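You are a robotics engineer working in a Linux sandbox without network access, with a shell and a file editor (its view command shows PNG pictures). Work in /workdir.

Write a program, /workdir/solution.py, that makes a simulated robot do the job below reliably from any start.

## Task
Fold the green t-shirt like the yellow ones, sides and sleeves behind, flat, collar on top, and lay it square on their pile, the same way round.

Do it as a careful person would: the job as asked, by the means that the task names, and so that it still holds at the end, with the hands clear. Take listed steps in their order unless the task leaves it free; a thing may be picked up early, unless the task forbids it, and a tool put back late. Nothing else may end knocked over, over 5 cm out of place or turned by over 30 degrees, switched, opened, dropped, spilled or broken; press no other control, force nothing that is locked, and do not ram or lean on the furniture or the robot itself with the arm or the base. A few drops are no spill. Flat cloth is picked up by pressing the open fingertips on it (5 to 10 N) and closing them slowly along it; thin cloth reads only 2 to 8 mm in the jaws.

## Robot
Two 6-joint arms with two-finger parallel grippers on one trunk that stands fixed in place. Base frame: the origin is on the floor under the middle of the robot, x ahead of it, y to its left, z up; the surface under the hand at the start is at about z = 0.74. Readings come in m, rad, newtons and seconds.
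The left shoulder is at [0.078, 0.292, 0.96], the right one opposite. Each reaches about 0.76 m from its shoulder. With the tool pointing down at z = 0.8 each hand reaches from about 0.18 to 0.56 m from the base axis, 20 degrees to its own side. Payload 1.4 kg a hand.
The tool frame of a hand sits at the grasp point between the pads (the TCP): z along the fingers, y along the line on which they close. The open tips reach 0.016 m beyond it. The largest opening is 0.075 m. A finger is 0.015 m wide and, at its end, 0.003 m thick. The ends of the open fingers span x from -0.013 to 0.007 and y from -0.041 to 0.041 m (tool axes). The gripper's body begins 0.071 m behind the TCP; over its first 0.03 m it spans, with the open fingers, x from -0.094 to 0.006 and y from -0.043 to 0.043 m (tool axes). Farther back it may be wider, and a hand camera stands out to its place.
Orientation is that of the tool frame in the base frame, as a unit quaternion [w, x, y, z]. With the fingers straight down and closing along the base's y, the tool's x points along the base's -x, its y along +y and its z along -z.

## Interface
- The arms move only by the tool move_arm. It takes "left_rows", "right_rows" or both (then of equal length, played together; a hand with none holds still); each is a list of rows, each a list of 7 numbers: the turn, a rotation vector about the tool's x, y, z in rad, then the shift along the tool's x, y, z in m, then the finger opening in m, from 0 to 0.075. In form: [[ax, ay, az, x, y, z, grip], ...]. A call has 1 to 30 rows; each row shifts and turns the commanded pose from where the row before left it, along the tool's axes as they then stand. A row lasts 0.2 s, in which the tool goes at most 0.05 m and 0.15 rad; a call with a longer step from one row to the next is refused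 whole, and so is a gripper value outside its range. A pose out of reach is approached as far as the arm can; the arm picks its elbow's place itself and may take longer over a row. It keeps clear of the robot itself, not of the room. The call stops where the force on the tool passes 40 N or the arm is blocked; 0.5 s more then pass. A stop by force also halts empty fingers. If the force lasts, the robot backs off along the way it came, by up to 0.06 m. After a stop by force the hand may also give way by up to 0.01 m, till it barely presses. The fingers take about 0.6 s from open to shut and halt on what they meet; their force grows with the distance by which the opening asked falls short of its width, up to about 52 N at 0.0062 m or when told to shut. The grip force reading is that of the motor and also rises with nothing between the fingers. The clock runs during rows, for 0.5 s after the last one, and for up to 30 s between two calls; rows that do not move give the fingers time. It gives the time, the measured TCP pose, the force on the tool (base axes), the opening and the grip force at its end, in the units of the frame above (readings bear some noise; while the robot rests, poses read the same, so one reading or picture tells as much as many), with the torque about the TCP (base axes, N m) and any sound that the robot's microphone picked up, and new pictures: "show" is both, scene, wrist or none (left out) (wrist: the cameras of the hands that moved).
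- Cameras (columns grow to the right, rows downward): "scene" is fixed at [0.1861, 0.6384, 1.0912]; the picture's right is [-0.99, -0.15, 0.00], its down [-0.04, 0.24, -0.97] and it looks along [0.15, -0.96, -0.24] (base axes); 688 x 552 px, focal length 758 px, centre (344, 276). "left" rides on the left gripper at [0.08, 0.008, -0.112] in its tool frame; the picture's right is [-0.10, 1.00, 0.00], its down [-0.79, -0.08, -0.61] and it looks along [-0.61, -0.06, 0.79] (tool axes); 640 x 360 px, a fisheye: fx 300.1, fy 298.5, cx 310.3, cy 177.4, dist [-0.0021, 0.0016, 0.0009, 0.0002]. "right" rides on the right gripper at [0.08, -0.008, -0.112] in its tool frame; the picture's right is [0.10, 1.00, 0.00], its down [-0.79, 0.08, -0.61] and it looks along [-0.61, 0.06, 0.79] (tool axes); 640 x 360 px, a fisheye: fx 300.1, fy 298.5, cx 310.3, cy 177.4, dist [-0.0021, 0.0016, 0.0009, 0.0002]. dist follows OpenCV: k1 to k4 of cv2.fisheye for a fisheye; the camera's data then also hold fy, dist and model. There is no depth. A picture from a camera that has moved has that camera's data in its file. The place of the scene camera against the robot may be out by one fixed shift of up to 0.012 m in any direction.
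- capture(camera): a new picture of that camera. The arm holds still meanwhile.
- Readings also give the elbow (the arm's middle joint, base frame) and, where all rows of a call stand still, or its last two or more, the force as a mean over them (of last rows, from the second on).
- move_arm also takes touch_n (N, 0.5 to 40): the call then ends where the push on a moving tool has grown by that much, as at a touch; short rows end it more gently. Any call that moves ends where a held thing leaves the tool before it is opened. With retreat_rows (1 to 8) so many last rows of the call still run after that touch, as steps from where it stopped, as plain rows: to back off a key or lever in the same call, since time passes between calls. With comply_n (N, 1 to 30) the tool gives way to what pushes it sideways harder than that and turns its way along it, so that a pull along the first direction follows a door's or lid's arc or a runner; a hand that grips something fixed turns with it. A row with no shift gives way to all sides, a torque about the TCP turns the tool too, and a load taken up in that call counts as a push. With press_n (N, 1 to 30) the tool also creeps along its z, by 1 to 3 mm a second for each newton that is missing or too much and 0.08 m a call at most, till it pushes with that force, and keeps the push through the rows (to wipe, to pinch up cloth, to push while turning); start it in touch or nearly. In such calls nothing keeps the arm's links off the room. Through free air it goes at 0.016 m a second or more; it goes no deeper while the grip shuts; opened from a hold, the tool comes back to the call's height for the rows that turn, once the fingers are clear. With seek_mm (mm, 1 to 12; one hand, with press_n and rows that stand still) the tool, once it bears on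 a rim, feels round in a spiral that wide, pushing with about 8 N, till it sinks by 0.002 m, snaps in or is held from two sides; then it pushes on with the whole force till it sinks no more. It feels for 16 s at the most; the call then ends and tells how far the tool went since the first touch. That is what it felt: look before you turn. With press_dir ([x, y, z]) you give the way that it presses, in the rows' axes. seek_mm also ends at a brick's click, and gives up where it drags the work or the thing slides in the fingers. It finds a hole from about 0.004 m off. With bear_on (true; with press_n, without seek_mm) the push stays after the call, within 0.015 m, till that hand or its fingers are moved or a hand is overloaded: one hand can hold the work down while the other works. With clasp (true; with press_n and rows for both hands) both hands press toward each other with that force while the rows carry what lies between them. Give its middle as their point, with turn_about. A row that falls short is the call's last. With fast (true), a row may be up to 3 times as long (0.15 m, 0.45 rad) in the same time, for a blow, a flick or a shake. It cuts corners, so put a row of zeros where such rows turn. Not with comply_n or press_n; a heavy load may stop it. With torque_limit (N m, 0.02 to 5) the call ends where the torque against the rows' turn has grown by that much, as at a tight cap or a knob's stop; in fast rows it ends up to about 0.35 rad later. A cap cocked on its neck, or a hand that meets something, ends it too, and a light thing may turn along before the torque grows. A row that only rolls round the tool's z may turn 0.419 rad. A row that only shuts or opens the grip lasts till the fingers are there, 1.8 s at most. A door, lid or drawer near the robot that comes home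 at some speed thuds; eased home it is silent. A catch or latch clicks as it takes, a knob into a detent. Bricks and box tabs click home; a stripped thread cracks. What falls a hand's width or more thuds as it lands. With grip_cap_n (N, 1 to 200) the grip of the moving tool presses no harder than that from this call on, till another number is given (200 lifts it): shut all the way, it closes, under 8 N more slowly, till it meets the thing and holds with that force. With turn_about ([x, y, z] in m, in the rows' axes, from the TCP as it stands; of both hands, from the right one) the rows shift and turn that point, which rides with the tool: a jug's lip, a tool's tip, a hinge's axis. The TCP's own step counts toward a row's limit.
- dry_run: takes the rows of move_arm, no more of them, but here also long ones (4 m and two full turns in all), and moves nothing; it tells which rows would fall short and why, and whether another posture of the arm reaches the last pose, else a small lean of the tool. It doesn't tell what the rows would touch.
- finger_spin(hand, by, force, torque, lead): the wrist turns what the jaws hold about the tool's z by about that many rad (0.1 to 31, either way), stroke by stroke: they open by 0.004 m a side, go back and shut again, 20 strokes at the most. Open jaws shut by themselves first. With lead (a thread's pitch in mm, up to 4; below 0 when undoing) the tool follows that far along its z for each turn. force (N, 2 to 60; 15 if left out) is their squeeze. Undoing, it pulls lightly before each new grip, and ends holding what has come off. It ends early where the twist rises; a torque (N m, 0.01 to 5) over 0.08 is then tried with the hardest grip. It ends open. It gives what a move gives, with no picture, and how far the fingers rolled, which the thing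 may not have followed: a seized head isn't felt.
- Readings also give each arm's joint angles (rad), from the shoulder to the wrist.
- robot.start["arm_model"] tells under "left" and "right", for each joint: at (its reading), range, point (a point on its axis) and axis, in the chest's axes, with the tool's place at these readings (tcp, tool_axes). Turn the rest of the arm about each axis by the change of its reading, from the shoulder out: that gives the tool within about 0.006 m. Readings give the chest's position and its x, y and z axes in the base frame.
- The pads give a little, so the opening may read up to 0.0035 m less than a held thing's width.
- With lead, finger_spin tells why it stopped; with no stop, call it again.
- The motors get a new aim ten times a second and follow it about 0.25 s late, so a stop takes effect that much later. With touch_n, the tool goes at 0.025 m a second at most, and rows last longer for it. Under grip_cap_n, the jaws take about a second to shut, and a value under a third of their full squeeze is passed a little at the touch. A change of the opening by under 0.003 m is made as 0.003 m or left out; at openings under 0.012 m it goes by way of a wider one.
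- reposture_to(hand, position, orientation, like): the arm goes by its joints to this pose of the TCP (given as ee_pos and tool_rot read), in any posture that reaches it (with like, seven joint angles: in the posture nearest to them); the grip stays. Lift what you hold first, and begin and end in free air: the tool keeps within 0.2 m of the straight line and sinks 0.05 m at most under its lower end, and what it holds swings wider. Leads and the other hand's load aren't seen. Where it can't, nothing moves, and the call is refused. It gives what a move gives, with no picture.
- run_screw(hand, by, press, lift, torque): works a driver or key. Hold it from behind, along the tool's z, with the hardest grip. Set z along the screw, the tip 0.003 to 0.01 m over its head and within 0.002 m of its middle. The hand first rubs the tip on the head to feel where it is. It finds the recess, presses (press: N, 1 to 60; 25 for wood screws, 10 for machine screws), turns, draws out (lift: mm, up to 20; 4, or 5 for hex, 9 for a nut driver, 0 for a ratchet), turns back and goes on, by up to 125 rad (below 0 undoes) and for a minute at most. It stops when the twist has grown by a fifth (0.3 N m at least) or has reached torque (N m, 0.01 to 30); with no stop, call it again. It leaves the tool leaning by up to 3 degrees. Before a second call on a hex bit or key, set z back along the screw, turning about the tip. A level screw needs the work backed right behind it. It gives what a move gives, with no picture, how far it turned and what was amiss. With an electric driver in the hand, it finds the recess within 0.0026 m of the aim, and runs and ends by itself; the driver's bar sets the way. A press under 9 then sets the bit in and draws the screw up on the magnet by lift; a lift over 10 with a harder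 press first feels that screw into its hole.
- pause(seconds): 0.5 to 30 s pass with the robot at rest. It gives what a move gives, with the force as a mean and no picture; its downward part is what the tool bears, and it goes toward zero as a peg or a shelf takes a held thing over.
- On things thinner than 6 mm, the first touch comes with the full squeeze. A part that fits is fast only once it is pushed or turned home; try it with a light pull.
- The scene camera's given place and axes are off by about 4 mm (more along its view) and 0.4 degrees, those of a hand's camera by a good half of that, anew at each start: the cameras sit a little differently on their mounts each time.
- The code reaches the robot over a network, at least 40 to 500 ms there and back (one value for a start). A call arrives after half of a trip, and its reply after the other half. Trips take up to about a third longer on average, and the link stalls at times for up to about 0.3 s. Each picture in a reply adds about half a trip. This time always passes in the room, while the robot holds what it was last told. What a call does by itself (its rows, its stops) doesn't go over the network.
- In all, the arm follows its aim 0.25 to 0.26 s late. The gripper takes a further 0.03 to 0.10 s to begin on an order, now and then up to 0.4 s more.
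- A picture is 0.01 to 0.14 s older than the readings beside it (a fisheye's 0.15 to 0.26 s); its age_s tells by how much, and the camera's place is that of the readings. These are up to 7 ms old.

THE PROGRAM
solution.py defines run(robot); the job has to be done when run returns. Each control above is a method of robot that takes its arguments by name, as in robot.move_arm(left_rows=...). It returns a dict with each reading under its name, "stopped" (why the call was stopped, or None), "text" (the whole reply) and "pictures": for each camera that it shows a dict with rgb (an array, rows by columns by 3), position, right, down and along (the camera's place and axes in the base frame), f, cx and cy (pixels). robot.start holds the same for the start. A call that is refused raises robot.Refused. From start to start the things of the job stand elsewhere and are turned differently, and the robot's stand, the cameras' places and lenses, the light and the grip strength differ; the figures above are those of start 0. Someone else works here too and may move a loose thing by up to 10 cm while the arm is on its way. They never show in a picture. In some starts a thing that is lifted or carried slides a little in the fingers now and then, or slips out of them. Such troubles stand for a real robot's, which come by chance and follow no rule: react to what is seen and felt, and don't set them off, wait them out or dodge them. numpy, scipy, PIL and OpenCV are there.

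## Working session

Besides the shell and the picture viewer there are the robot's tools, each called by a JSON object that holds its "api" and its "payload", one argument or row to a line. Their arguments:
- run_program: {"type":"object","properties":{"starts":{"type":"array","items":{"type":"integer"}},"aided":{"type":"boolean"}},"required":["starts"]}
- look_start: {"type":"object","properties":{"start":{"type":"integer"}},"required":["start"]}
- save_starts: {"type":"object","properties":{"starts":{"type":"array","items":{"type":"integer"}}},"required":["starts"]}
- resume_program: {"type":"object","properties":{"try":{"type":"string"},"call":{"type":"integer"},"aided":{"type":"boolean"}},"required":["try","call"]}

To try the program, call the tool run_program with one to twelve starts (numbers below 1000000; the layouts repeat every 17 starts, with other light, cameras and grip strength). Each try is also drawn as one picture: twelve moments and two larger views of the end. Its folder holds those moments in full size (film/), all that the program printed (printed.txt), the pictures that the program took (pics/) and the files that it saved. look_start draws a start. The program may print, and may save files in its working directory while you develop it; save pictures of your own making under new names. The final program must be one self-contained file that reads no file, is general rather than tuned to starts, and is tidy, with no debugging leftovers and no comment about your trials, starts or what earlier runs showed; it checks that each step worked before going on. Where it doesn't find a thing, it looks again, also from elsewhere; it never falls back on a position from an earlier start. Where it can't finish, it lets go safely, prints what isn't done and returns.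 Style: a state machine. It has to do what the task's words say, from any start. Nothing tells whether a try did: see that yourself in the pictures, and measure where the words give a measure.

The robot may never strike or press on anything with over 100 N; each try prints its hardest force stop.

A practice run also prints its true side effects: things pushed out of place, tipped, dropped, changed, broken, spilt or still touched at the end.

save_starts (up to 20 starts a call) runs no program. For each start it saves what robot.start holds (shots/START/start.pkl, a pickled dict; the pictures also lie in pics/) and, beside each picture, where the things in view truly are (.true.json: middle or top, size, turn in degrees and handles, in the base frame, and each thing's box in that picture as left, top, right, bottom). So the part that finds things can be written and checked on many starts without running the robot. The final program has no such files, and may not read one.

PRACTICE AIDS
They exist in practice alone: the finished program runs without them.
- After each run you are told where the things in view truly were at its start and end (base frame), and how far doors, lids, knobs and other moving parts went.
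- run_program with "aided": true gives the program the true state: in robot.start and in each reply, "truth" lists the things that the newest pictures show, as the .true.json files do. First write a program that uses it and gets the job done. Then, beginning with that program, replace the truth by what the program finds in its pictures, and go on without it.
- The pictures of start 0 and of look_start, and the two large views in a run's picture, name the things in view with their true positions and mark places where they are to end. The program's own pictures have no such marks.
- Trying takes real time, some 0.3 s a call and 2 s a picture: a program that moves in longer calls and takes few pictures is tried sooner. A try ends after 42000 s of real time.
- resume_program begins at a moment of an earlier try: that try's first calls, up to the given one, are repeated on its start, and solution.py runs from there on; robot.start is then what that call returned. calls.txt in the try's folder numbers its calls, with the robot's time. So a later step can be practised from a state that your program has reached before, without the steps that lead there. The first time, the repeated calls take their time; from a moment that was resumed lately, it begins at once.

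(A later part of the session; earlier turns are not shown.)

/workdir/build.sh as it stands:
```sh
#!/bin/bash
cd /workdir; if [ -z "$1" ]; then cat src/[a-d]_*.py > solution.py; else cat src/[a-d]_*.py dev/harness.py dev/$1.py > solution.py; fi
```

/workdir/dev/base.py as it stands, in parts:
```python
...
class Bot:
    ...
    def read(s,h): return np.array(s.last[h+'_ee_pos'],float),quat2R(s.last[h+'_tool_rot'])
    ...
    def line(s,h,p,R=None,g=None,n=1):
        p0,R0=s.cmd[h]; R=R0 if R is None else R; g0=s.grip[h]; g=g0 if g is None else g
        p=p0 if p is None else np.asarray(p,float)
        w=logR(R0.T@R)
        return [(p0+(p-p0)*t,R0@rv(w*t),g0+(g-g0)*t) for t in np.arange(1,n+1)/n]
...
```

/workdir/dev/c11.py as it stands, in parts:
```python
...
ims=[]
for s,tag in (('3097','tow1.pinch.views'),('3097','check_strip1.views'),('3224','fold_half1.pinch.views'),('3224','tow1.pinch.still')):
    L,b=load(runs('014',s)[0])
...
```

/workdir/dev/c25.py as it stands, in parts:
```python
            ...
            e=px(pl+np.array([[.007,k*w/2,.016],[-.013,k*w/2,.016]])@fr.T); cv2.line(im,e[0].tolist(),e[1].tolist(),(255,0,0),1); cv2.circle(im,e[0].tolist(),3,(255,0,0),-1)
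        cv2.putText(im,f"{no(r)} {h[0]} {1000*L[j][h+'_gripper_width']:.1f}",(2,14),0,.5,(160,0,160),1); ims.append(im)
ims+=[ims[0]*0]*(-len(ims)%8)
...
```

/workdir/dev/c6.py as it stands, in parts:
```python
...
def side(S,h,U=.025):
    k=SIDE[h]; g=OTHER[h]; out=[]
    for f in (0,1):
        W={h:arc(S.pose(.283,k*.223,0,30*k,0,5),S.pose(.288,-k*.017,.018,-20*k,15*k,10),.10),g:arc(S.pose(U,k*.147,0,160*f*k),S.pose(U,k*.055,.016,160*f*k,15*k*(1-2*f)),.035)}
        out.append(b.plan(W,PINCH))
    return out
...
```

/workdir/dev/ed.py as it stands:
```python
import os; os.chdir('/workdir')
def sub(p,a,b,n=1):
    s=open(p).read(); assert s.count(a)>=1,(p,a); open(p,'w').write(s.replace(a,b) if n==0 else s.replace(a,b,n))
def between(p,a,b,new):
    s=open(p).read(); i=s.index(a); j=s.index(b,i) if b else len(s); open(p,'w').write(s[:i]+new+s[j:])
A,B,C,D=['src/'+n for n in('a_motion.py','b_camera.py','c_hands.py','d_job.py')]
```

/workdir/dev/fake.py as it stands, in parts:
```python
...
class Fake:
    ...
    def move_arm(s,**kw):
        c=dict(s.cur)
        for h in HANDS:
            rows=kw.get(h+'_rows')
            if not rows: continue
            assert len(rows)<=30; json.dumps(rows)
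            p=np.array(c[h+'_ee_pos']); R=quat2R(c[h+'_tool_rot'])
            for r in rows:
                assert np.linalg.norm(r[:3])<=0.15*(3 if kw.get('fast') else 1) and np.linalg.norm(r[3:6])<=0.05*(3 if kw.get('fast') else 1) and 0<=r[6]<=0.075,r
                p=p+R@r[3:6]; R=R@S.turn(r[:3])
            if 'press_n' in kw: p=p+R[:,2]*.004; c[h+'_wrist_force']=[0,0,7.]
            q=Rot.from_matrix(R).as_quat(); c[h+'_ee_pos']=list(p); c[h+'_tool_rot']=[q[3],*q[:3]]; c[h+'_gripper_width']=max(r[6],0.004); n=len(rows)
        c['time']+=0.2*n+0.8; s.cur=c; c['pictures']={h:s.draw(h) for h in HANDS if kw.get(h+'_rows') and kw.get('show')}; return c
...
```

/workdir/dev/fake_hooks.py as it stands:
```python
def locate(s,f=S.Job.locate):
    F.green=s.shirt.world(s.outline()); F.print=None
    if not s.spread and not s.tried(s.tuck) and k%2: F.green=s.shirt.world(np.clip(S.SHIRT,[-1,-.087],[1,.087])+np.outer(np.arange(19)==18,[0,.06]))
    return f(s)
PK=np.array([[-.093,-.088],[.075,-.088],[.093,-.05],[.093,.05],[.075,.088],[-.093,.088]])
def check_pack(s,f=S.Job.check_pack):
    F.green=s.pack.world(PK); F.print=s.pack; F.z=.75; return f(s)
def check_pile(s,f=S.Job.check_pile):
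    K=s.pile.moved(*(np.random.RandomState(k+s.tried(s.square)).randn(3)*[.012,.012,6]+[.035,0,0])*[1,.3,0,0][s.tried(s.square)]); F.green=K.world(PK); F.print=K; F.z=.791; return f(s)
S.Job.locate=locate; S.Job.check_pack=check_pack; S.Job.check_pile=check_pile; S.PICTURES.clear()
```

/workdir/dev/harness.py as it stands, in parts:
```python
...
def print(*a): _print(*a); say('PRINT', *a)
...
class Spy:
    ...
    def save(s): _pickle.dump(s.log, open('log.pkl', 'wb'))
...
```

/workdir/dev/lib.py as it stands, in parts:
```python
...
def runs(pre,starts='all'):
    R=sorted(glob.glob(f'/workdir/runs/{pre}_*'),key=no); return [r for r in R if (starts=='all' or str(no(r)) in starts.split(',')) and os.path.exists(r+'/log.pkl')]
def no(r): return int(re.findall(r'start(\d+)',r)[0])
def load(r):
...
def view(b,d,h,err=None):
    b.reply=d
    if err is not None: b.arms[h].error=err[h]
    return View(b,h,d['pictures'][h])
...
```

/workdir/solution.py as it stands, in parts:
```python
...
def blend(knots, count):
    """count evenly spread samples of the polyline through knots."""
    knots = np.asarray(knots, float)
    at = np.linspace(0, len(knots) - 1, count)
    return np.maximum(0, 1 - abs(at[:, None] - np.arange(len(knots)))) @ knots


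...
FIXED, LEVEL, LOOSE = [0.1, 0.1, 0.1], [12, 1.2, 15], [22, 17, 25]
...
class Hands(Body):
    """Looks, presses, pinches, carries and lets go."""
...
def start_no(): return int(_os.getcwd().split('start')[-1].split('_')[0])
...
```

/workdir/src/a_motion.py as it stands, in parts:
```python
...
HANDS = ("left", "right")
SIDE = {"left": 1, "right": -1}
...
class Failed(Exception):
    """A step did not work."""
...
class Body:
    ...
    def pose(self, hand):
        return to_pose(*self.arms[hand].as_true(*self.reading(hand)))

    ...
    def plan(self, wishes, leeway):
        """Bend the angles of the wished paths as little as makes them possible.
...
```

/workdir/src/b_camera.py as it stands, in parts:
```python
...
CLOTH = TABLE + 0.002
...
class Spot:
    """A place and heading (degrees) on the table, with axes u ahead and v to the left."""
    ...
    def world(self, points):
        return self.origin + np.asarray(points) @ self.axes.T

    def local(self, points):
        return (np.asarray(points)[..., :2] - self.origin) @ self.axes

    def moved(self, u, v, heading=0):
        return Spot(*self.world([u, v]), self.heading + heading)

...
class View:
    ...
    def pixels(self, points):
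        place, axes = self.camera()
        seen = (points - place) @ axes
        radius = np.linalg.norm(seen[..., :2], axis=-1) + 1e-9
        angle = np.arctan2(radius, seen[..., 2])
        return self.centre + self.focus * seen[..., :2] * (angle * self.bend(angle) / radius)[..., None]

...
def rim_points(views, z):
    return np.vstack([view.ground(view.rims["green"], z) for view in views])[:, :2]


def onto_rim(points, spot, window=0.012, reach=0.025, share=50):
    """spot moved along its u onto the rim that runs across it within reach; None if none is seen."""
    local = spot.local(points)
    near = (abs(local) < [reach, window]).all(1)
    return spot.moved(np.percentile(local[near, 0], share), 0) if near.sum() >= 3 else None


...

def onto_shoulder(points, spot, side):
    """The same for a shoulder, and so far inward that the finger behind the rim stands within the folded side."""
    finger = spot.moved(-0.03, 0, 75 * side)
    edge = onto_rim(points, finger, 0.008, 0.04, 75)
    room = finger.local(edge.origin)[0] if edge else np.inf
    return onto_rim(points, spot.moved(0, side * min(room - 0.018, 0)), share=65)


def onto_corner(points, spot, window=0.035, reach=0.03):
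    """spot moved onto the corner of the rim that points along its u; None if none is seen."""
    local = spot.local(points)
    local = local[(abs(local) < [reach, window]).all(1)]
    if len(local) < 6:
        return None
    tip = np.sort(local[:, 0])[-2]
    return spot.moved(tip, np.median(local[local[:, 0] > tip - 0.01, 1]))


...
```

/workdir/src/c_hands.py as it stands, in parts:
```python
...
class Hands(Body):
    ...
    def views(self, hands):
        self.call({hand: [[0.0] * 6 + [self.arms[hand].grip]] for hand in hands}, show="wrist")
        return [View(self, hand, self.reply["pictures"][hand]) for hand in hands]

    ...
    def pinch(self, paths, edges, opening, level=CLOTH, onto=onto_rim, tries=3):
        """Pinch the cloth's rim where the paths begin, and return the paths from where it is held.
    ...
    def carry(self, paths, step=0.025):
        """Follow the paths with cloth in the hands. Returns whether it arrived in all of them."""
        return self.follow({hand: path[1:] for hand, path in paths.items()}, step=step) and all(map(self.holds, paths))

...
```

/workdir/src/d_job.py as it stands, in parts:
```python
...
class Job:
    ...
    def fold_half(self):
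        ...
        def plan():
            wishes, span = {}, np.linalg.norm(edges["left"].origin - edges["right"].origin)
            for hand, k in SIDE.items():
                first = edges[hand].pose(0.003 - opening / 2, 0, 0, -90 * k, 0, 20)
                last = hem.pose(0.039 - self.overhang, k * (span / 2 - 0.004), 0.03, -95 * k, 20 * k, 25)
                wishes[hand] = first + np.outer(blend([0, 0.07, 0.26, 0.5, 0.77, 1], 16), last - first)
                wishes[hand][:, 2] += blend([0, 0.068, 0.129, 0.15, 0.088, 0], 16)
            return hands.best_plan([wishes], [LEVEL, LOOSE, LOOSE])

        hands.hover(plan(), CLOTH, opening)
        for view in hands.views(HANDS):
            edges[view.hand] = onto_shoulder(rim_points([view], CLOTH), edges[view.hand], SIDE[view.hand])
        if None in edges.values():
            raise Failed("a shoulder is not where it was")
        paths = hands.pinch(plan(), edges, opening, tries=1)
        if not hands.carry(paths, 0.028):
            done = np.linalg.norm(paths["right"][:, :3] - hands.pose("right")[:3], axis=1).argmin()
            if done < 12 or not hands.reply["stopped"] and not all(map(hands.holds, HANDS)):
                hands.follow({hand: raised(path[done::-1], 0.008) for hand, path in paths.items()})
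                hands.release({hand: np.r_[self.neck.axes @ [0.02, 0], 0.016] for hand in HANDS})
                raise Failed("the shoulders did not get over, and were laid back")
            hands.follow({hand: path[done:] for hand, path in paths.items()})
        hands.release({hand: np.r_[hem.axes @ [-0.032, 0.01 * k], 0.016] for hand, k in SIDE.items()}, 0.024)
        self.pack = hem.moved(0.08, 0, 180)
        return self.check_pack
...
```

View /workdir/dev/v.png

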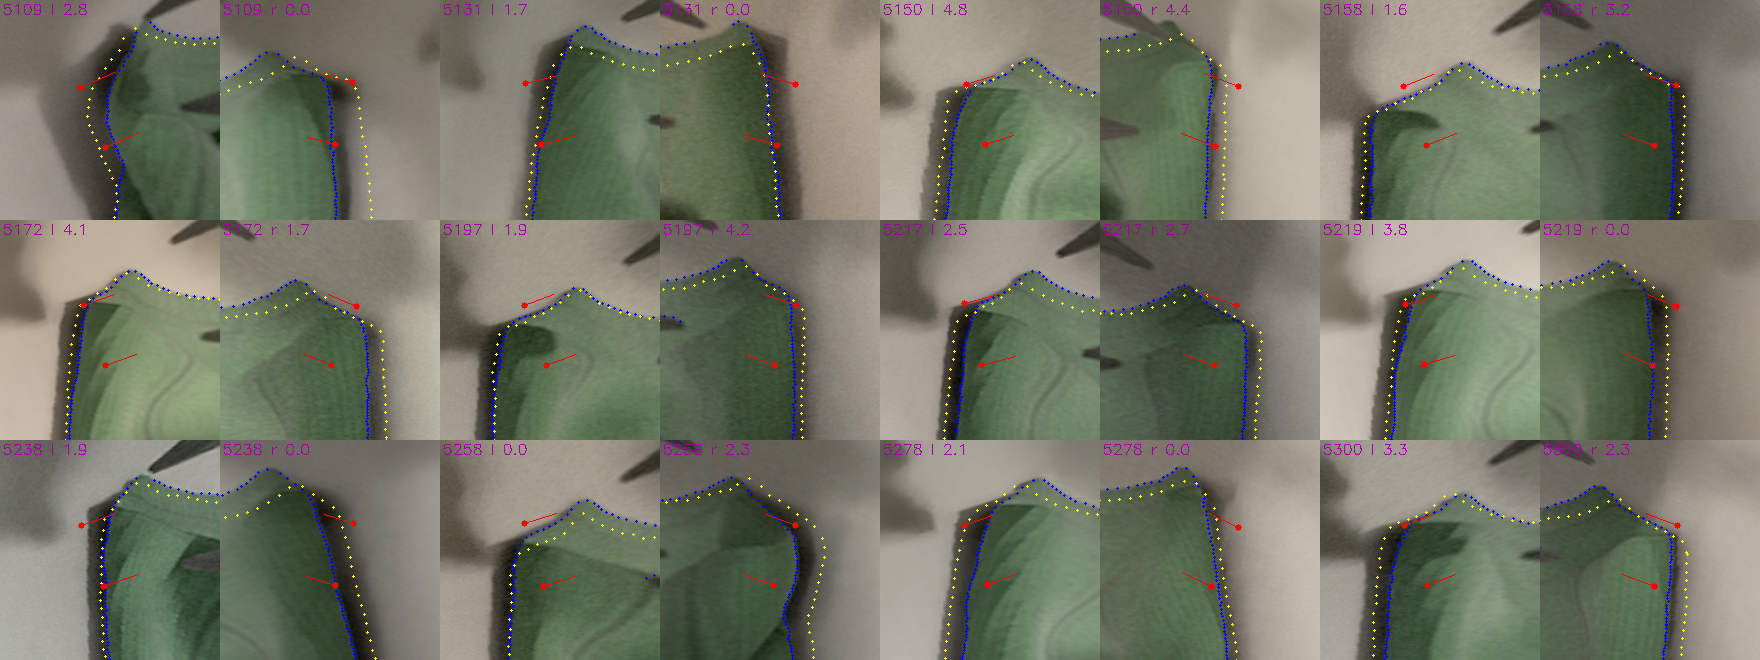

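```bash
cd /workdir/dev; export OMP_NUM_THREADS=1; cat /tmp/a.txt; cat > c29.py <<'E'
from lib import *
from PIL import Image
ims=[]; res=.0005; N=220; z=CLOTH; op=.033
for r in runs(sys.argv[1]):
    L,b=load(r); I=[i for i,d in enumerate(L) if d['tag']=='fold_half1.pinch.views']
    if not I: continue
    d=L[I[0]]; neck=Spot(*d['job']['neck']); out=[]
    for h in HANDS:
        v=view(b,d,h); k=SIDE[h]; e0=neck.moved(.382,k*.07,k*15); F=Spot(*e0.world([-.01,0]),0); pts=rim_points([v],z)
        P=F.world(np.dstack(np.mgrid[N//2:-N//2:-1,N//2:-N//2:-1])*res); uv=v.pixels(np.dstack([P,P[...,0]*0+z])).astype(np.float32); im=cv2.remap(v.picture['rgb'],uv[...,0],uv[...,1],cv2.INTER_CUBIC)
        im=(255*(im/255)**.65).astype(np.uint8); px=lambda q:(N//2-F.local(q)[...,::-1]/res).astype(np.int32)
        for p in px(pts): cv2.circle(im,p.tolist(),1,(0,0,255),-1)
        e1=onto_shoulder(pts,e0,k); e2=e1 and onto_rim(pts,e1)
        if e2:
            for u in (.003,.003-op):
                e=px(e2.world([[u,-.01],[u,.01]])); cv2.line(im,e[0].tolist(),e[1].tolist(),(255,0,0),2)
            out.append((neck.local(e2.origin)*1000).round())
        cv2.putText(im,f"{no(r)} {h[0]}",(2,14),0,.5,(160,0,160),1); ims.append(im)
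    print(no(r),out)
ims+=[ims[0]*0]*(-len(ims)%8)
Image.fromarray(np.vstack([np.hstack(ims[i:i+8]) for i in range(0,len(ims),8)])).save(os.environ.get('O','v')+'.png')
E
python c29.py 017
```

```text
4083 3 hem [-1,1]     neck [-1,-1]    pile [4,2]      -0.2 [ 2.1 -0.8  0.5] [-2.1  1.4  4.2]
4113 16 hem [1,3]      neck [1,1]      pile [4,3]      -0.0 [-1.2  1.8 -0.6] [ 3.6 -1.  -2.8]
4125 11 hem [1,0]      neck [1,-2]     pile [3,0]      -0.9 [1.8 2.6 0.7] [-2.2 -0.1  2.6]
4145 14 hem [-4,-1]    neck [-4,-1]    pile [4,0]      0.2 [3.  1.9 1.9] [ 5.4 -0.5 -0.6]
4158 10 hem [-4,0]     neck [-4,1]     pile [2,0]      -0.7 [0.4 1.6 1.3] [ 2.1 -0.7  0.9]
4172 7 hem [0,3]      neck [0,-5]     pile [-3,3]     -1.2 [-0.7  0.5  1.2] [ 2.6 -0.7  1.9]
4191 9 hem [-2,-4]    neck [-2,-10]   pile [-4,3]     -2.0 [ 2.3 -1.8 -1.6] [ 3.9  0.8 -5.5]
4205 6 hem [0,0]      neck [0,-2]     pile [3,2]      -0.4 [2.5 2.1 3.1] [-0.7  0.4 -3.9]
4232 16 hem [1,-2]     neck [1,-8]     pile [-2,1]     -1.2 [-1.8  0.9  0.2] [ 4.2 -1.4 -2.3]
4245 12 hem [-2,1]     neck [-2,-8]    pile [3,1]      -0.7 [-1.6  1.6  5.1] [2.4 1.5 6.1]
4265 15 hem [0,1]      neck [0,0]      pile [1,3]      -1.3 [4.2 1.7 0.7] [-0.3 -1.8  1.2]
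4268 1 hem [-1,2]     neck [-1,1]     pile [3,4]      0.3 [ 1.5  0.8 -0.4] [-1.3  1.4 -3.4]
5109 [array([377.,  55.]), array([388., -50.])]
5131 [array([383.,  54.]), array([386., -58.])]
5150 [array([377.,  65.]), array([381., -55.])]
5158 [array([381.,  70.]), array([382., -68.])]
5172 [array([380.,  65.]), array([381., -69.])]
5197 [array([382.,  70.]), array([383., -65.])]
5217 [array([381.,  69.]), array([381., -70.])]
5219 [array([377.,  66.]), array([380., -53.])]
5238 [array([381.,  61.]), array([382., -52.])]
5258 [array([384.,  71.]), array([374., -60.])]
5278 [array([379.,  55.]), array([379., -56.])]
5300 [array([375.,  66.]), array([382., -69.])]
```

View /workdir/dev/v.png

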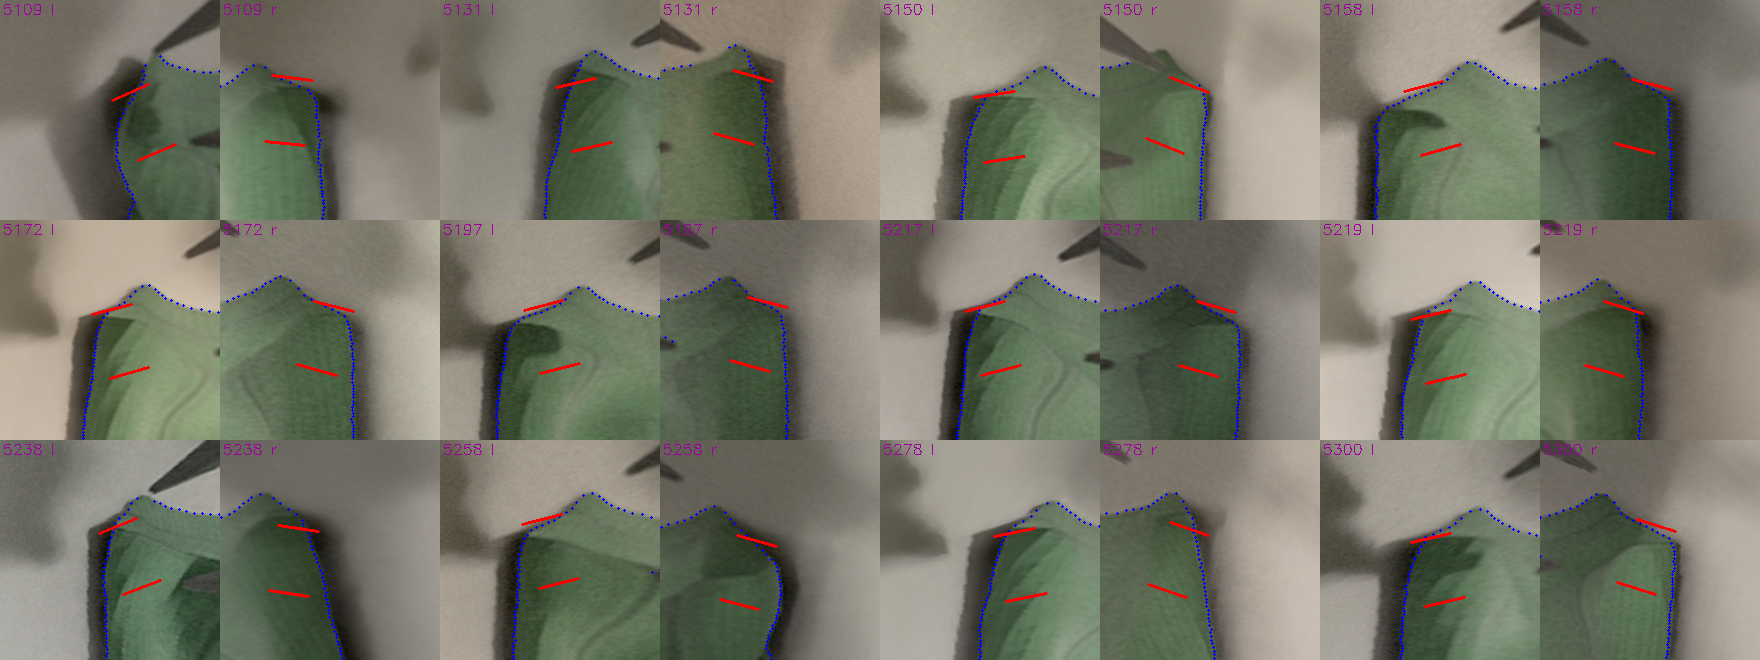

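```bash
cd /workdir; export OMP_NUM_THREADS=1; python - <<'E'
exec(open('dev/ed.py').read())
between(B,'def onto_shoulder','def onto_corner','''def onto_shoulder(points, spot):
    """The same for a shoulder, whose rim falls away at the folded side."""
    return onto_rim(points, spot, share=85)


def within_side(points, spot, side):
    """spot on a shoulder, moved so far inward that the finger behind the rim stands within the folded side."""
    finger = spot.moved(-0.03, 0, 75 * side)
    edge = onto_rim(points, finger, 0.008, 0.04, 75)
    room = finger.local(edge.origin)[0] if edge else np.inf
    return spot.moved(0, side * min(room - 0.018, 0))


''')
between(D,"        for view in hands.views(HANDS):\n            edges[view.hand] = onto_shoulder","        if not hands.carry(paths, 0.028)",'''        for view in hands.views(HANDS):
            points = rim_points([view], CLOTH)
            edges[view.hand] = onto_shoulder(points, within_side(points, edges[view.hand], SIDE[view.hand]))
        if None in edges.values():
            raise Failed("a shoulder is not where it was")
        paths = hands.pinch(plan(), edges, opening, onto=onto_shoulder, tries=1)
''')
sub(D,"pose(0.003 - opening / 2","pose(0.001 - opening / 2")
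sub('dev/c29.py',"e1=onto_shoulder(pts,e0,k); e2=e1 and onto_rim(pts,e1)","e1=onto_shoulder(pts,within_side(pts,e0,k)); e2=e1 and onto_shoulder(pts,e1)")
sub('dev/c29.py',"(.003,.003-op)","(.001,.001-op)")
E
cd dev; python c29.py 017; O=v2 python c29.py 016
```

```text
5109 [array([383.,  57.]), array([390., -51.])]
5131 [array([393.,  57.]), array([395., -60.])]
5150 [array([382.,  66.]), array([384., -56.])]
5158 [array([382.,  70.]), array([384., -68.])]
5172 [array([384.,  67.]), array([384., -69.])]
5197 [array([384.,  70.]), array([386., -66.])]
5217 [array([385.,  70.]), array([382., -70.])]
5219 [array([383.,  68.]), array([388., -55.])]
5238 [array([388.,  63.]), array([391., -55.])]
5258 [array([386.,  71.]), array([378., -61.])]
5278 [array([386.,  57.]), array([389., -58.])]
5300 [array([380.,  68.]), array([383., -70.])]
4083 [array([378.,  69.]), array([378., -67.])]
4113 [array([386.,  65.]), array([389., -72.])]
4125 [array([387.,  71.]), array([387., -53.])]
4145 [array([398.,  66.]), array([395., -73.])]
4158 [array([387.,  69.]), array([391., -72.])]
4172 [array([382.,  70.]), array([386., -71.])]
4191 [array([387.,  61.]), array([383., -70.])]
4205 [array([387.,  71.]), array([381., -70.])]
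4232 [array([388.,  63.]), array([383., -65.])]
4245 [array([390.,  71.]), array([382., -70.])]
4265 [array([385.,  71.]), array([392., -61.])]
4268 [array([381.,  70.]), array([387., -55.])]
```

View /workdir/dev/v.png

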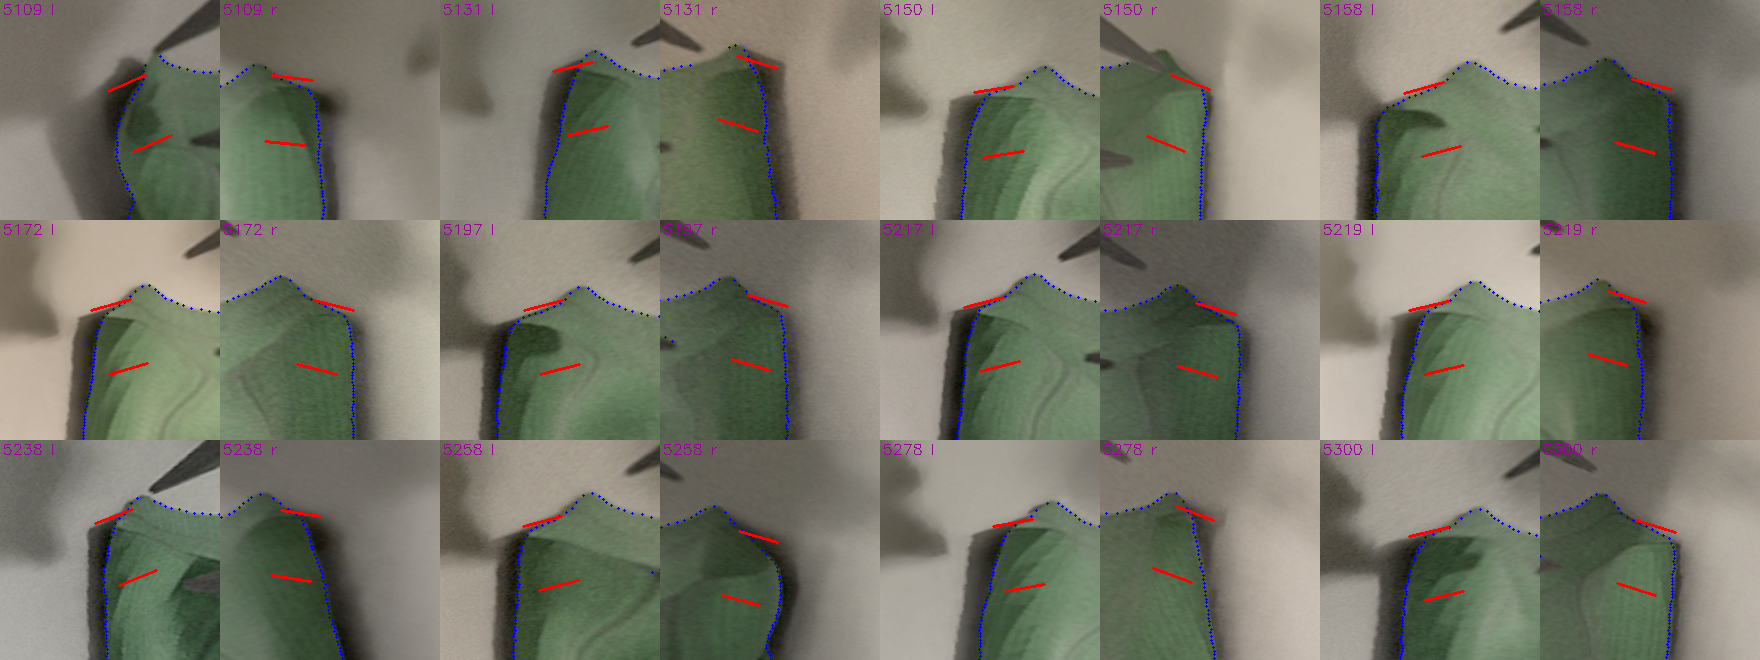

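```bash
cd /workdir; export OMP_NUM_THREADS=1
cat > dev/e13.py <<'E'
class Trial(Job):
    def __init__(s,robot):
        super().__init__(robot); v=start_no()//17%12
        s.tow_height=[.125,.14,.155][v%3]
        s.cuff_goal,s.cuff_apex,s.cuff_tilt=[((.285,.024),.11,12),((.28,.024),.105,18)][v%2]
E
./build.sh e13; cat > dev/p5.py <<'E'
import sys; sys.path.insert(0,'/workdir')
from solution import *
import pickle
class R: start=pickle.load(open('/workdir/shots/0/start.pkl','rb'))
H=Hands(R)
for x in (.22,.235,.25,.27,.286):
  for y,a in ((.008,-1),(.04,3),(-.02,-5)):
    out=[]
    for half in (.07,.06,.052):
        S=Spot(x,y,a); edges={h:S.moved(.386,k*half,k*15) for h,k in SIDE.items()}; wishes={}
        for h,k in SIDE.items():
            first=edges[h].pose(-.0155,0,0,-90*k,0,20); last=S.pose(.017,k*(half-.004),.03,-95*k,20*k,25)
            wishes[h]=first+np.outer(blend([0,.07,.26,.5,.77,1],16),last-first); wishes[h][:,2]+=blend([0,.068,.129,.15,.088,0],16)
        p,c=H.plan(wishes,[LEVEL,LOOSE,LOOSE]); out.append(f"{c:5.1f} {p['left'][0,3:].round()} {p['left'][-1,3:].round()}")
    print(x,y,' | '.join(out))
E
python dev/p5.py
```

```text
0.22 0.008   3.1 [-70.  -0.  33.] [-96.  14.  33.] |   5.3 [-79.  -0.  38.] [-96.  14.  37.] |   9.6 [-76.  -0.  43.] [-94.  15.  41.]
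0.22 0.04   3.8 [-68.  -0.  22.] [-98.  10.  28.] |   5.5 [-69.  -0.  35.] [-96.  11.  38.] |   9.4 [-70.  -0.  43.] [-95.  12.  43.]
0.22 -0.02   3.9 [-74.   0.  39.] [-98.  15.  36.] |   6.0 [-74.  -0.  40.] [-98.  16.  37.] |   9.5 [-76.  -0.  43.] [-98.  15.  41.]
0.235 0.008   3.8 [-68.   0.  34.] [-92.  15.  35.] |   5.0 [-74.  -0.  39.] [-96.  16.  38.] |   9.3 [-73.  -0.  43.] [-94.  16.  39.]
0.235 0.04   4.2 [-70.   0.  28.] [-92.  14.  33.] |   6.0 [-71.  -0.  34.] [-92.  16.  39.] |   9.6 [-71.  -0.  43.] [-93.  17.  43.]
0.235 -0.02   4.4 [-70.   0.  42.] [-97.  15.  36.] |   6.0 [-70.   0.  43.] [-97.  16.  39.] |  11.7 [-69.  -0.  43.] [-91.  15.  42.]
0.25 0.008   5.1 [-67.   0.  39.] [-95.  19.  33.] |   6.2 [-68.   0.  40.] [-95.  19.  39.] |   9.2 [-70.  -0.  43.] [-95.  19.  40.]
0.25 0.04   6.1 [-68.   0.  33.] [-90.  17.  31.] |   7.6 [-68.   0.  34.] [-91.  17.  37.] |  11.9 [-72.  -0.  43.] [-92.  17.  42.]
0.25 -0.02   6.3 [-64.   0.  43.] [-97.  21.  36.] |   7.8 [-62.   0.  43.] [-97.  19.  41.] |  11.7 [-61.  -0.  43.] [-96.  18.  42.]
0.27 0.008  10.3 [-61.   1.  41.] [-99.  21.  32.] |   9.7 [-62.   1.  43.] [-94.  19.  39.] |  12.0 [-60.  -0.  43.] [-93.  18.  44.]
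0.27 0.04  12.6 [-64.   0.  38.] [-91.  19.  32.] |  15.3 [-65.   0.  39.] [-91.  20.  39.] |  19.9 [-68.  -0.  43.] [-91.  18.  38.]
0.27 -0.02  12.9 [-51.   1.  43.] [-94.  20.  37.] |  15.2 [-49.   1.  43.] [-96.  20.  41.] |  18.8 [-46.   0.  43.] [-93.  17.  43.]
0.286 0.008  14.8 [-54.   1.  43.] [-97.  22.  32.] |  15.8 [-52.   0.  43.] [-92.  19.  40.] |  20.0 [-51.   0.  43.] [-91.  19.  45.]
0.286 0.04  27.8 [-61.   0.  42.] [-90.  19.  32.] |  37.0 [-60.   1.  42.] [-92.  20.  38.] |  50.5 [-60.  -0.  43.] [-91.  20.  45.]
0.286 -0.02  26.5 [-37.   1.  44.] [-91.  20.  36.] |  33.5 [-36.   1.  44.] [-90.  17.  40.] |  44.4 [-36.   0.  45.] [-91.  17.  46.]
```

```bash
cd /workdir; export OMP_NUM_THREADS=1; sed -i "s/c\[h+'_gripper_width'\]=max(r\[6\],0.004); n=len(rows)/c[h+'_gripper_width']=max(r[6],0.004); c[h+'_grasp_force']=30.*(r[6]<.003); n=len(rows)/" dev/fake.py
S=$(python -c "print(*[6120+17*(l%12)+l for l in range(17)])"); set -- $S
(python dev/fake.py $1 $2 $3 $4 $5 $6 $7 $8 > /tmp/a.txt 2>&1 &); shift 8; python dev/fake.py $@ > /tmp/b.txt 2>&1; sleep 2; cat /tmp/a.txt /tmp/b.txt | cut -c1-330
```

```text
Done: the folded shirt lies square on the pile. It measures 17.9 by 18.9 cm; its edges are up to 1.2 cm off the pile's.
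6120 0 t=138 cpu=13 ["PRINT Done: the folded shirt lies square on the pile. It measures 17.9 by 18.9 cm; its edges are up to 1.2 cm off the pile's."] 
Done: the folded shirt lies square on the pile. It measures 17.9 by 19.0 cm; its edges are up to 1.1 cm off the pile's.
6138 1 t=139 cpu=10 ["PRINT Done: the folded shirt lies square on the pile. It measures 17.9 by 19.0 cm; its edges are up to 1.1 cm off the pile's."] 
Done: the folded shirt lies square on the pile. It measures 17.9 by 18.7 cm; its edges are up to 1.5 cm off the pile's.
6156 2 t=127 cpu=11 ["PRINT Done: the folded shirt lies square on the pile. It measures 17.9 by 18.7 cm; its edges are up to 1.5 cm off the pile's."] 
Done: the folded shirt lies square on the pile. It measures 17.9 by 18.9 cm; its edges are up to 1.9 cm off the pile's.
6174 3 t=138 cpu=9 ["PRINT Done: the folded shirt lies square on the pile. It measures 17.9 by 18.9 cm; its edges are up to 1.9 cm off the pile's."] 
Done: the folded shirt lies square on the pile. It measures 17.8 by 18.8 cm; its edges are up to 1.6 cm off the pile's.
6192 4 t=138 cpu=10 ["PRINT Done: the folded shirt lies square on the pile. It measures 17.8 by 18.8 cm; its edges are up to 1.6 cm off the pile's."] fold_side2.best_plan:15.1
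Done: the folded shirt lies square on the pile. It measures 17.8 by 18.9 cm; its edges are up to 2.0 cm off the pile's.
6210 5 t=139 cpu=12 ["PRINT Done: the folded shirt lies square on the pile. It measures 17.8 by 18.9 cm; its edges are up to 2.0 cm off the pile's."] 
Done: the folded shirt lies square on the pile. It measures 17.8 by 18.9 cm; its edges are up to 1.7 cm off the pile's.
6228 6 t=138 cpu=10 ["PRINT Done: the folded shirt lies square on the pile. It measures 17.8 by 18.9 cm; its edges are up to 1.7 cm off the pile's."] 
Done: the folded shirt lies square on the pile. It measures 17.9 by 18.9 cm; its edges are up to 2.2 cm off the pile's.
6246 7 t=137 cpu=9 ["PRINT Done: the folded shirt lies square on the pile. It measures 17.9 by 18.9 cm; its edges are up to 2.2 cm off the pile's."] 
Done: the folded shirt lies square on the pile. It measures 17.8 by 18.9 cm; its edges are up to 1.8 cm off the pile's.
6264 8 t=140 cpu=12 ["PRINT Done: the folded shirt lies square on the pile. It measures 17.8 by 18.9 cm; its edges are up to 1.8 cm off the pile's."] 
Done: the folded shirt lies square on the pile. It measures 17.8 by 18.8 cm; its edges are up to 1.2 cm off the pile's.
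6282 9 t=136 cpu=11 ["PRINT Done: the folded shirt lies square on the pile. It measures 17.8 by 18.8 cm; its edges are up to 1.2 cm off the pile's."] fold_side2.best_plan:15.5
Done: the folded shirt lies square on the pile. It measures 17.9 by 18.9 cm; its edges are up to 1.8 cm off the pile's.
6300 10 t=139 cpu=13 ["PRINT Done: the folded shirt lies square on the pile. It measures 17.9 by 18.9 cm; its edges are up to 1.8 cm off the pile's."] tow1:15.3
Done: the folded shirt lies square on the pile. It measures 17.9 by 18.8 cm; its edges are up to 2.0 cm off the pile's.
6318 11 t=141 cpu=11 ["PRINT Done: the folded shirt lies square on the pile. It measures 17.9 by 18.8 cm; its edges are up to 2.0 cm off the pile's."] 
Done: the folded shirt lies square on the pile. It measures 17.9 by 18.8 cm; its edges are up to 2.0 cm off the pile's.
6132 12 t=139 cpu=11 ["PRINT Done: the folded shirt lies square on the pile. It measures 17.9 by 18.8 cm; its edges are up to 2.0 cm off the pile's."] 
Done: the folded shirt lies square on the pile. It measures 17.9 by 18.8 cm; its edges are up to 1.8 cm off the pile's.
6150 13 t=139 cpu=10 ["PRINT Done: the folded shirt lies square on the pile. It measures 17.9 by 18.8 cm; its edges are up to 1.8 cm off the pile's."] 
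Done: the folded shirt lies square on the pile. It measures 17.9 by 18.9 cm; its edges are up to 2.0 cm off the pile's.
6168 14 t=140 cpu=10 ["PRINT Done: the folded shirt lies square on the pile. It measures 17.9 by 18.9 cm; its edges are up to 2.0 cm off the pile's."] tow1:14.8
Done: the folded shirt lies square on the pile. It measures 17.8 by 18.8 cm; its edges are up to 1.9 cm off the pile's.
6186 15 t=136 cpu=9 ["PRINT Done: the folded shirt lies square on the pile. It measures 17.8 by 18.8 cm; its edges are up to 1.9 cm off the pile's."] 
Done: the folded shirt lies square on the pile. It measures 17.9 by 18.9 cm; its edges are up to 2.1 cm off the pile's.
6204 16 t=140 cpu=10 ["PRINT Done: the folded shirt lies square on the pile. It measures 17.9 by 18.9 cm; its edges are up to 2.1 cm off the pile's."] 
```

```bash
cd /workdir; cp -r src src_v12
```

```text
(no output)
```

{"api": "run_program", "payload": {
  "starts": [6129,6151,6170,6175,6200,6220,6224,6240,6259,6279,6300,6318],
  "aided": true
}}

```text
start 6129: the program ran to its end; ended at 189 s after 95 calls; force stops 0; side effects: none; picture: runs/018_start6129/film.png
truly, at the start (base frame, m): green t-shirt middle [0.528, 0.131, 0.742], its own corners (two of the hem, then the upper outer ends) [[0.356, -0.057, 0.742], [0.297, 0.239, 0.742], [0.582, 0.377, 0.743], [0.672, -0.075, 0.743]], the middle of its top edge [0.704, 0.167, 0.742], 100% lying open; folded yellow t-shirt middle [0.39, -0.283, 0.77], turned -69.0 degrees; folded yellow t-shirt middle [0.392, -0.273, 0.75], turned -72.0 degrees
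truly, at the end (base frame, m): green t-shirt middle [0.369, -0.286, 0.795], its own corners (two of the hem, then the upper outer ends) [[0.454, -0.244, 0.791], [0.456, -0.257, 0.795], [0.394, -0.3, 0.79], [0.402, -0.297, 0.806]], the middle of its top edge [0.461, -0.269, 0.799], 25% lying open; folded yellow t-shirt middle [0.39, -0.283, 0.77], turned -70.0 degrees; folded yellow t-shirt middle [0.392, -0.273, 0.75], turned -72.0 degrees
fold_half: the fingers got no hold of the cloth
Done: the folded shirt lies square on the pile. It measures 17.7 by 18.0 cm; its edges are up to 2.3 cm off the pile's.

start 6151: the program ran to its end; ended at 157 s after 83 calls; force stops 0; side effects: none; picture: runs/018_start6151/film.png
truly, at the start (base frame, m): green t-shirt middle [0.423, 0.011, 0.742], its own corners (two of the hem, then the upper outer ends) [[0.19, -0.091, 0.742], [0.256, 0.203, 0.742], [0.572, 0.214, 0.743], [0.471, -0.236, 0.743]], the middle of its top edge [0.598, -0.028, 0.742], 100% lying open; folded yellow t-shirt middle [0.488, -0.454, 0.77], turned -114.0 degrees; folded yellow t-shirt middle [0.49, -0.452, 0.75], turned -116.0 degrees
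truly, at the end (base frame, m): green t-shirt middle [0.486, -0.455, 0.794], its own corners (two of the hem, then the upper outer ends) [[0.576, -0.481, 0.79], [0.559, -0.503, 0.789], [0.498, -0.465, 0.786], [0.471, -0.508, 0.794]], the middle of its top edge [0.568, -0.486, 0.794], 24% lying open; folded yellow t-shirt middle [0.488, -0.454, 0.77], turned -114.0 degrees; folded yellow t-shirt middle [0.49, -0.452, 0.75], turned -116.0 degrees
Done: the folded shirt lies square on the pile. It measures 15.6 by 18.3 cm; its edges are up to 1.8 cm off the pile's.

start 6170: the program ran to its end; ended at 204 s after 103 calls; force stops 0; side effects: none; picture: runs/018_start6170/film.png
truly, at the start (base frame, m): green t-shirt middle [0.512, -0.011, 0.742], its own corners (two of the hem, then the upper outer ends) [[0.324, -0.182, 0.742], [0.292, 0.118, 0.742], [0.588, 0.229, 0.743], [0.636, -0.229, 0.743]], the middle of its top edge [0.691, 0.008, 0.742], 100% lying open; folded yellow t-shirt middle [0.476, -0.484, 0.77], turned -94.0 degrees; folded yellow t-shirt middle [0.481, -0.48, 0.75], turned -97.0 degrees
truly, at the end (base frame, m): green t-shirt middle [0.47, -0.479, 0.792], its own corners (two of the hem, then the upper outer ends) [[0.555, -0.446, 0.79], [0.56, -0.492, 0.79], [0.49, -0.451, 0.786], [0.483, -0.538, 0.793]], the middle of its top edge [0.562, -0.505, 0.794], 28% lying open; folded yellow t-shirt middle [0.476, -0.484, 0.77], turned -94.0 degrees; folded yellow t-shirt middle [0.481, -0.48, 0.75], turned -97.0 degrees
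fold_half: the fingers got no hold of the cloth
Done: the folded shirt lies square on the pile. It measures 18.8 by 19.1 cm; its edges are up to 1.2 cm off the pile's.

start 6175: the program ran to its end; ended at 140 s after 82 calls; force stops 0; side effects: none; picture: runs/018_start6175/film.png
truly, at the start (base frame, m): green t-shirt middle [0.407, 0.011, 0.742], its own corners (two of the hem, then the upper outer ends) [[0.191, -0.124, 0.742], [0.214, 0.176, 0.742], [0.525, 0.233, 0.743], [0.49, -0.227, 0.743]], the middle of its top edge [0.586, -0.003, 0.742], 100% lying open; folded yellow t-shirt middle [0.327, -0.398, 0.77], turned -76.0 degrees; folded yellow t-shirt middle [0.331, -0.388, 0.75], turned -79.0 degrees
truly, at the end (base frame, m): green t-shirt middle [0.33, -0.394, 0.792], its own corners (two of the hem, then the upper outer ends) [[0.403, -0.329, 0.794], [0.425, -0.387, 0.791], [0.369, -0.449, 0.789], [0.365, -0.412, 0.805]], the middle of its top edge [0.416, -0.38, 0.794], 29% lying open; folded yellow t-shirt middle [0.327, -0.398, 0.77], turned -76.0 degrees; folded yellow t-shirt middle [0.331, -0.388, 0.75], turned -79.0 degrees
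Done: the folded shirt lies square on the pile. It measures 18.8 by 18.5 cm; its edges are up to 2.0 cm off the pile's.

start 6200: the program ran to its end; ended at 181 s after 83 calls; force stops 0; side effects: none; picture: runs/018_start6200/film.png
truly, at the start (base frame, m): green t-shirt middle [0.449, -0.06, 0.742], its own corners (two of the hem, then the upper outer ends) [[0.257, -0.227, 0.742], [0.232, 0.073, 0.742], [0.53, 0.178, 0.743], [0.569, -0.281, 0.743]], the middle of its top edge [0.628, -0.045, 0.742], 100% lying open; folded yellow t-shirt middle [0.306, -0.401, 0.77], turned -78.0 degrees; folded yellow t-shirt middle [0.31, -0.392, 0.75], turned -80.0 degrees
truly, at the end (base frame, m): green t-shirt middle [0.297, -0.402, 0.793], its own corners (two of the hem, then the upper outer ends) [[0.366, -0.36, 0.79], [0.372, -0.387, 0.79], [0.313, -0.408, 0.789], [0.339, -0.437, 0.799]], the middle of its top edge [0.387, -0.395, 0.784], 28% lying open; folded yellow t-shirt middle [0.306, -0.401, 0.77], turned -78.0 degrees; folded yellow t-shirt middle [0.31, -0.392, 0.75], turned -80.0 degrees
Done: the folded shirt lies square on the pile. It measures 18.1 by 18.9 cm; its edges are up to 1.3 cm off the pile's.

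start 6220: the program ran to its end; ended at 220 s after 117 calls; force stops 0; side effects: none; picture: runs/018_start6220/film.png
truly, at the start (base frame, m): green t-shirt middle [0.419, 0.014, 0.742], its own corners (two of the hem, then the upper outer ends) [[0.204, -0.122, 0.742], [0.225, 0.178, 0.743], [0.536, 0.236, 0.743], [0.504, -0.223, 0.743]], the middle of its top edge [0.598, 0.001, 0.742], 100% lying open; folded yellow t-shirt middle [0.39, -0.432, 0.77], turned -53.0 degrees; folded yellow t-shirt middle [0.39, -0.43, 0.75], turned -56.0 degrees
truly, at the end (base frame, m): green t-shirt middle [0.381, -0.432, 0.793], its own corners (two of the hem, then the upper outer ends) [[0.435, -0.376, 0.79], [0.459, -0.4, 0.791], [0.413, -0.428, 0.788], [0.356, -0.409, 0.79]], the middle of its top edge [0.47, -0.393, 0.783], 29% lying open; folded yellow t-shirt middle [0.39, -0.432, 0.77], turned -53.0 degrees; folded yellow t-shirt middle [0.39, -0.43, 0.75], turned -56.0 degrees
fold_side: the cloth's edge is not where it was
fold_half: the fingers got no hold of the cloth
fold_half: the fingers got no hold of the cloth
Done: the folded shirt lies square on the pile. It measures 18.9 by 19.8 cm; its edges are up to 1.4 cm off the pile's.

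start 6224: the program ran to its end; ended at 152 s after 75 calls; force stops 0; side effects: none; picture: runs/018_start6224/film.png
truly, at the start (base frame, m): green t-shirt middle [0.443, 0.014, 0.742], its own corners (two of the hem, then the upper outer ends) [[0.256, -0.159, 0.742], [0.222, 0.14, 0.743], [0.518, 0.254, 0.743], [0.569, -0.204, 0.743]], the middle of its top edge [0.622, 0.034, 0.742], 100% lying open; folded yellow t-shirt middle [0.356, -0.458, 0.77], turned -82.0 degrees; folded yellow t-shirt middle [0.361, -0.449, 0.75], turned -85.0 degrees
truly, at the end (base frame, m): green t-shirt middle [0.347, -0.45, 0.793], its own corners (two of the hem, then the upper outer ends) [[0.418, -0.412, 0.788], [0.42, -0.431, 0.79], [0.349, -0.416, 0.793], [0.41, -0.492, 0.796]], the middle of its top edge [0.444, -0.445, 0.782], 27% lying open; folded yellow t-shirt middle [0.356, -0.458, 0.77], turned -82.0 degrees; folded yellow t-shirt middle [0.361, -0.449, 0.75], turned -85.0 degrees
Done: the folded shirt lies square on the pile. It measures 16.9 by 18.8 cm; its edges are up to 1.1 cm off the pile's.

start 6240: the program ran to its end; ended at 164 s after 82 calls; force stops 0; side effects: none; picture: runs/018_start6240/film.png
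truly, at the start (base frame, m): green t-shirt middle [0.43, 0.004, 0.742], its own corners (two of the hem, then the upper outer ends) [[0.265, -0.19, 0.742], [0.196, 0.103, 0.742], [0.475, 0.251, 0.743], [0.581, -0.197, 0.743]], the middle of its top edge [0.605, 0.046, 0.742], 100% lying open; folded yellow t-shirt middle [0.322, -0.475, 0.77], turned -83.0 degrees; folded yellow t-shirt middle [0.327, -0.466, 0.75], turned -85.0 degrees
truly, at the end (base frame, m): green t-shirt middle [0.312, -0.47, 0.793], its own corners (two of the hem, then the upper outer ends) [[0.394, -0.42, 0.789], [0.39, -0.447, 0.789], [0.323, -0.473, 0.793], [0.313, -0.465, 0.785]], the middle of its top edge [0.408, -0.474, 0.791], 29% lying open; folded yellow t-shirt middle [0.322, -0.475, 0.77], turned -83.0 degrees; folded yellow t-shirt middle [0.327, -0.466, 0.75], turned -85.0 degrees
Done: the folded shirt lies square on the pile. It measures 20.2 by 18.3 cm; its edges are up to 1.6 cm off the pile's.

start 6259: the program ran to its end; ended at 159 s after 83 calls; force stops 0; side effects: none; picture: runs/018_start6259/film.png
truly, at the start (base frame, m): green t-shirt middle [0.45, 0.024, 0.742], its own corners (two of the hem, then the upper outer ends) [[0.278, -0.163, 0.742], [0.22, 0.132, 0.742], [0.504, 0.27, 0.743], [0.593, -0.182, 0.743]], the middle of its top edge [0.626, 0.059, 0.742], 100% lying open; folded yellow t-shirt middle [0.494, -0.439, 0.77], turned -79.0 degrees; folded yellow t-shirt middle [0.498, -0.429, 0.75], turned -82.0 degrees
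truly, at the end (base frame, m): green t-shirt middle [0.477, -0.435, 0.793], its own corners (two of the hem, then the upper outer ends) [[0.567, -0.386, 0.791], [0.562, -0.429, 0.789], [0.502, -0.431, 0.786], [0.482, -0.454, 0.8]], the middle of its top edge [0.563, -0.417, 0.79], 28% lying open; folded yellow t-shirt middle [0.494, -0.439, 0.77], turned -79.0 degrees; folded yellow t-shirt middle [0.498, -0.429, 0.75], turned -82.0 degrees
Done: the folded shirt lies square on the pile. It measures 18.6 by 18.4 cm; its edges are up to 1.7 cm off the pile's.

start 6279: the program ran to its end; ended at 168 s after 88 calls; force stops 0; side effects: none; picture: runs/018_start6279/film.png
truly, at the start (base frame, m): green t-shirt middle [0.435, -0.015, 0.742], its own corners (two of the hem, then the upper outer ends) [[0.214, -0.141, 0.742], [0.248, 0.159, 0.742], [0.562, 0.203, 0.743], [0.509, -0.255, 0.743]], the middle of its top edge [0.614, -0.035, 0.742], 100% lying open; folded yellow t-shirt middle [0.31, -0.442, 0.77], turned -99.0 degrees; folded yellow t-shirt middle [0.314, -0.438, 0.75], turned -102.0 degrees
truly, at the end (base frame, m): green t-shirt middle [0.304, -0.429, 0.792], its own corners (two of the hem, then the upper outer ends) [[0.392, -0.399, 0.789], [0.387, -0.431, 0.789], [0.304, -0.408, 0.786], [0.347, -0.471, 0.797]], the middle of its top edge [0.394, -0.443, 0.793], 27% lying open; folded yellow t-shirt middle [0.31, -0.442, 0.77], turned -99.0 degrees; folded yellow t-shirt middle [0.314, -0.438, 0.75], turned -102.0 degrees
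Done: the folded shirt lies square on the pile. It measures 17.9 by 19.1 cm; its edges are up to 1.5 cm off the pile's.

start 6300: the program ran to its end; ended at 153 s after 83 calls; force stops 0; side effects: none; picture: runs/018_start6300/film.png
truly, at the start (base frame, m): green t-shirt middle [0.559, 0.112, 0.742], its own corners (two of the hem, then the upper outer ends) [[0.447, -0.116, 0.742], [0.308, 0.152, 0.743], [0.543, 0.363, 0.743], [0.755, -0.046, 0.743]], the middle of its top edge [0.719, 0.195, 0.742], 100% lying open; folded yellow t-shirt middle [0.418, -0.289, 0.77], turned -110.0 degrees; folded yellow t-shirt middle [0.421, -0.287, 0.75], turned -113.0 degrees
truly, at the end (base frame, m): green t-shirt middle [0.408, -0.287, 0.794], its own corners (two of the hem, then the upper outer ends) [[0.491, -0.295, 0.793], [0.473, -0.318, 0.789], [0.457, -0.27, 0.799], [0.405, -0.33, 0.795]], the middle of its top edge [0.499, -0.32, 0.782], 26% lying open; folded yellow t-shirt middle [0.416, -0.29, 0.77], turned -111.0 degrees; folded yellow t-shirt middle [0.42, -0.288, 0.75], turned -113.0 degrees
Done: the folded shirt lies square on the pile. It measures 16.9 by 18.1 cm; its edges are up to 1.1 cm off the pile's.

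start 6318: the program ran to its end; ended at 169 s after 89 calls; force stops 0; side effects: none; picture: runs/018_start6318/film.png
truly, at the start (base frame, m): green t-shirt middle [0.474, -0.097, 0.742], its own corners (two of the hem, then the upper outer ends) [[0.296, -0.279, 0.742], [0.247, 0.018, 0.742], [0.536, 0.146, 0.743], [0.611, -0.308, 0.743]], the middle of its top edge [0.651, -0.068, 0.742], 100% lying open; folded yellow t-shirt middle [0.362, -0.458, 0.77], turned -125.0 degrees; folded yellow t-shirt middle [0.363, -0.454, 0.75], turned -128.0 degrees
truly, at the end (base frame, m): green t-shirt middle [0.353, -0.453, 0.796], its own corners (two of the hem, then the upper outer ends) [[0.44, -0.489, 0.792], [0.43, -0.498, 0.796], [0.355, -0.487, 0.793], [0.339, -0.444, 0.786]], the middle of its top edge [0.422, -0.506, 0.797], 27% lying open; folded yellow t-shirt middle [0.362, -0.458, 0.77], turned -125.0 degrees; folded yellow t-shirt middle [0.363, -0.454, 0.75], turned -128.0 degrees
Done: the folded shirt lies square on the pile. It measures 18.7 by 18.1 cm; its edges are up to 1.2 cm off the pile's.
```

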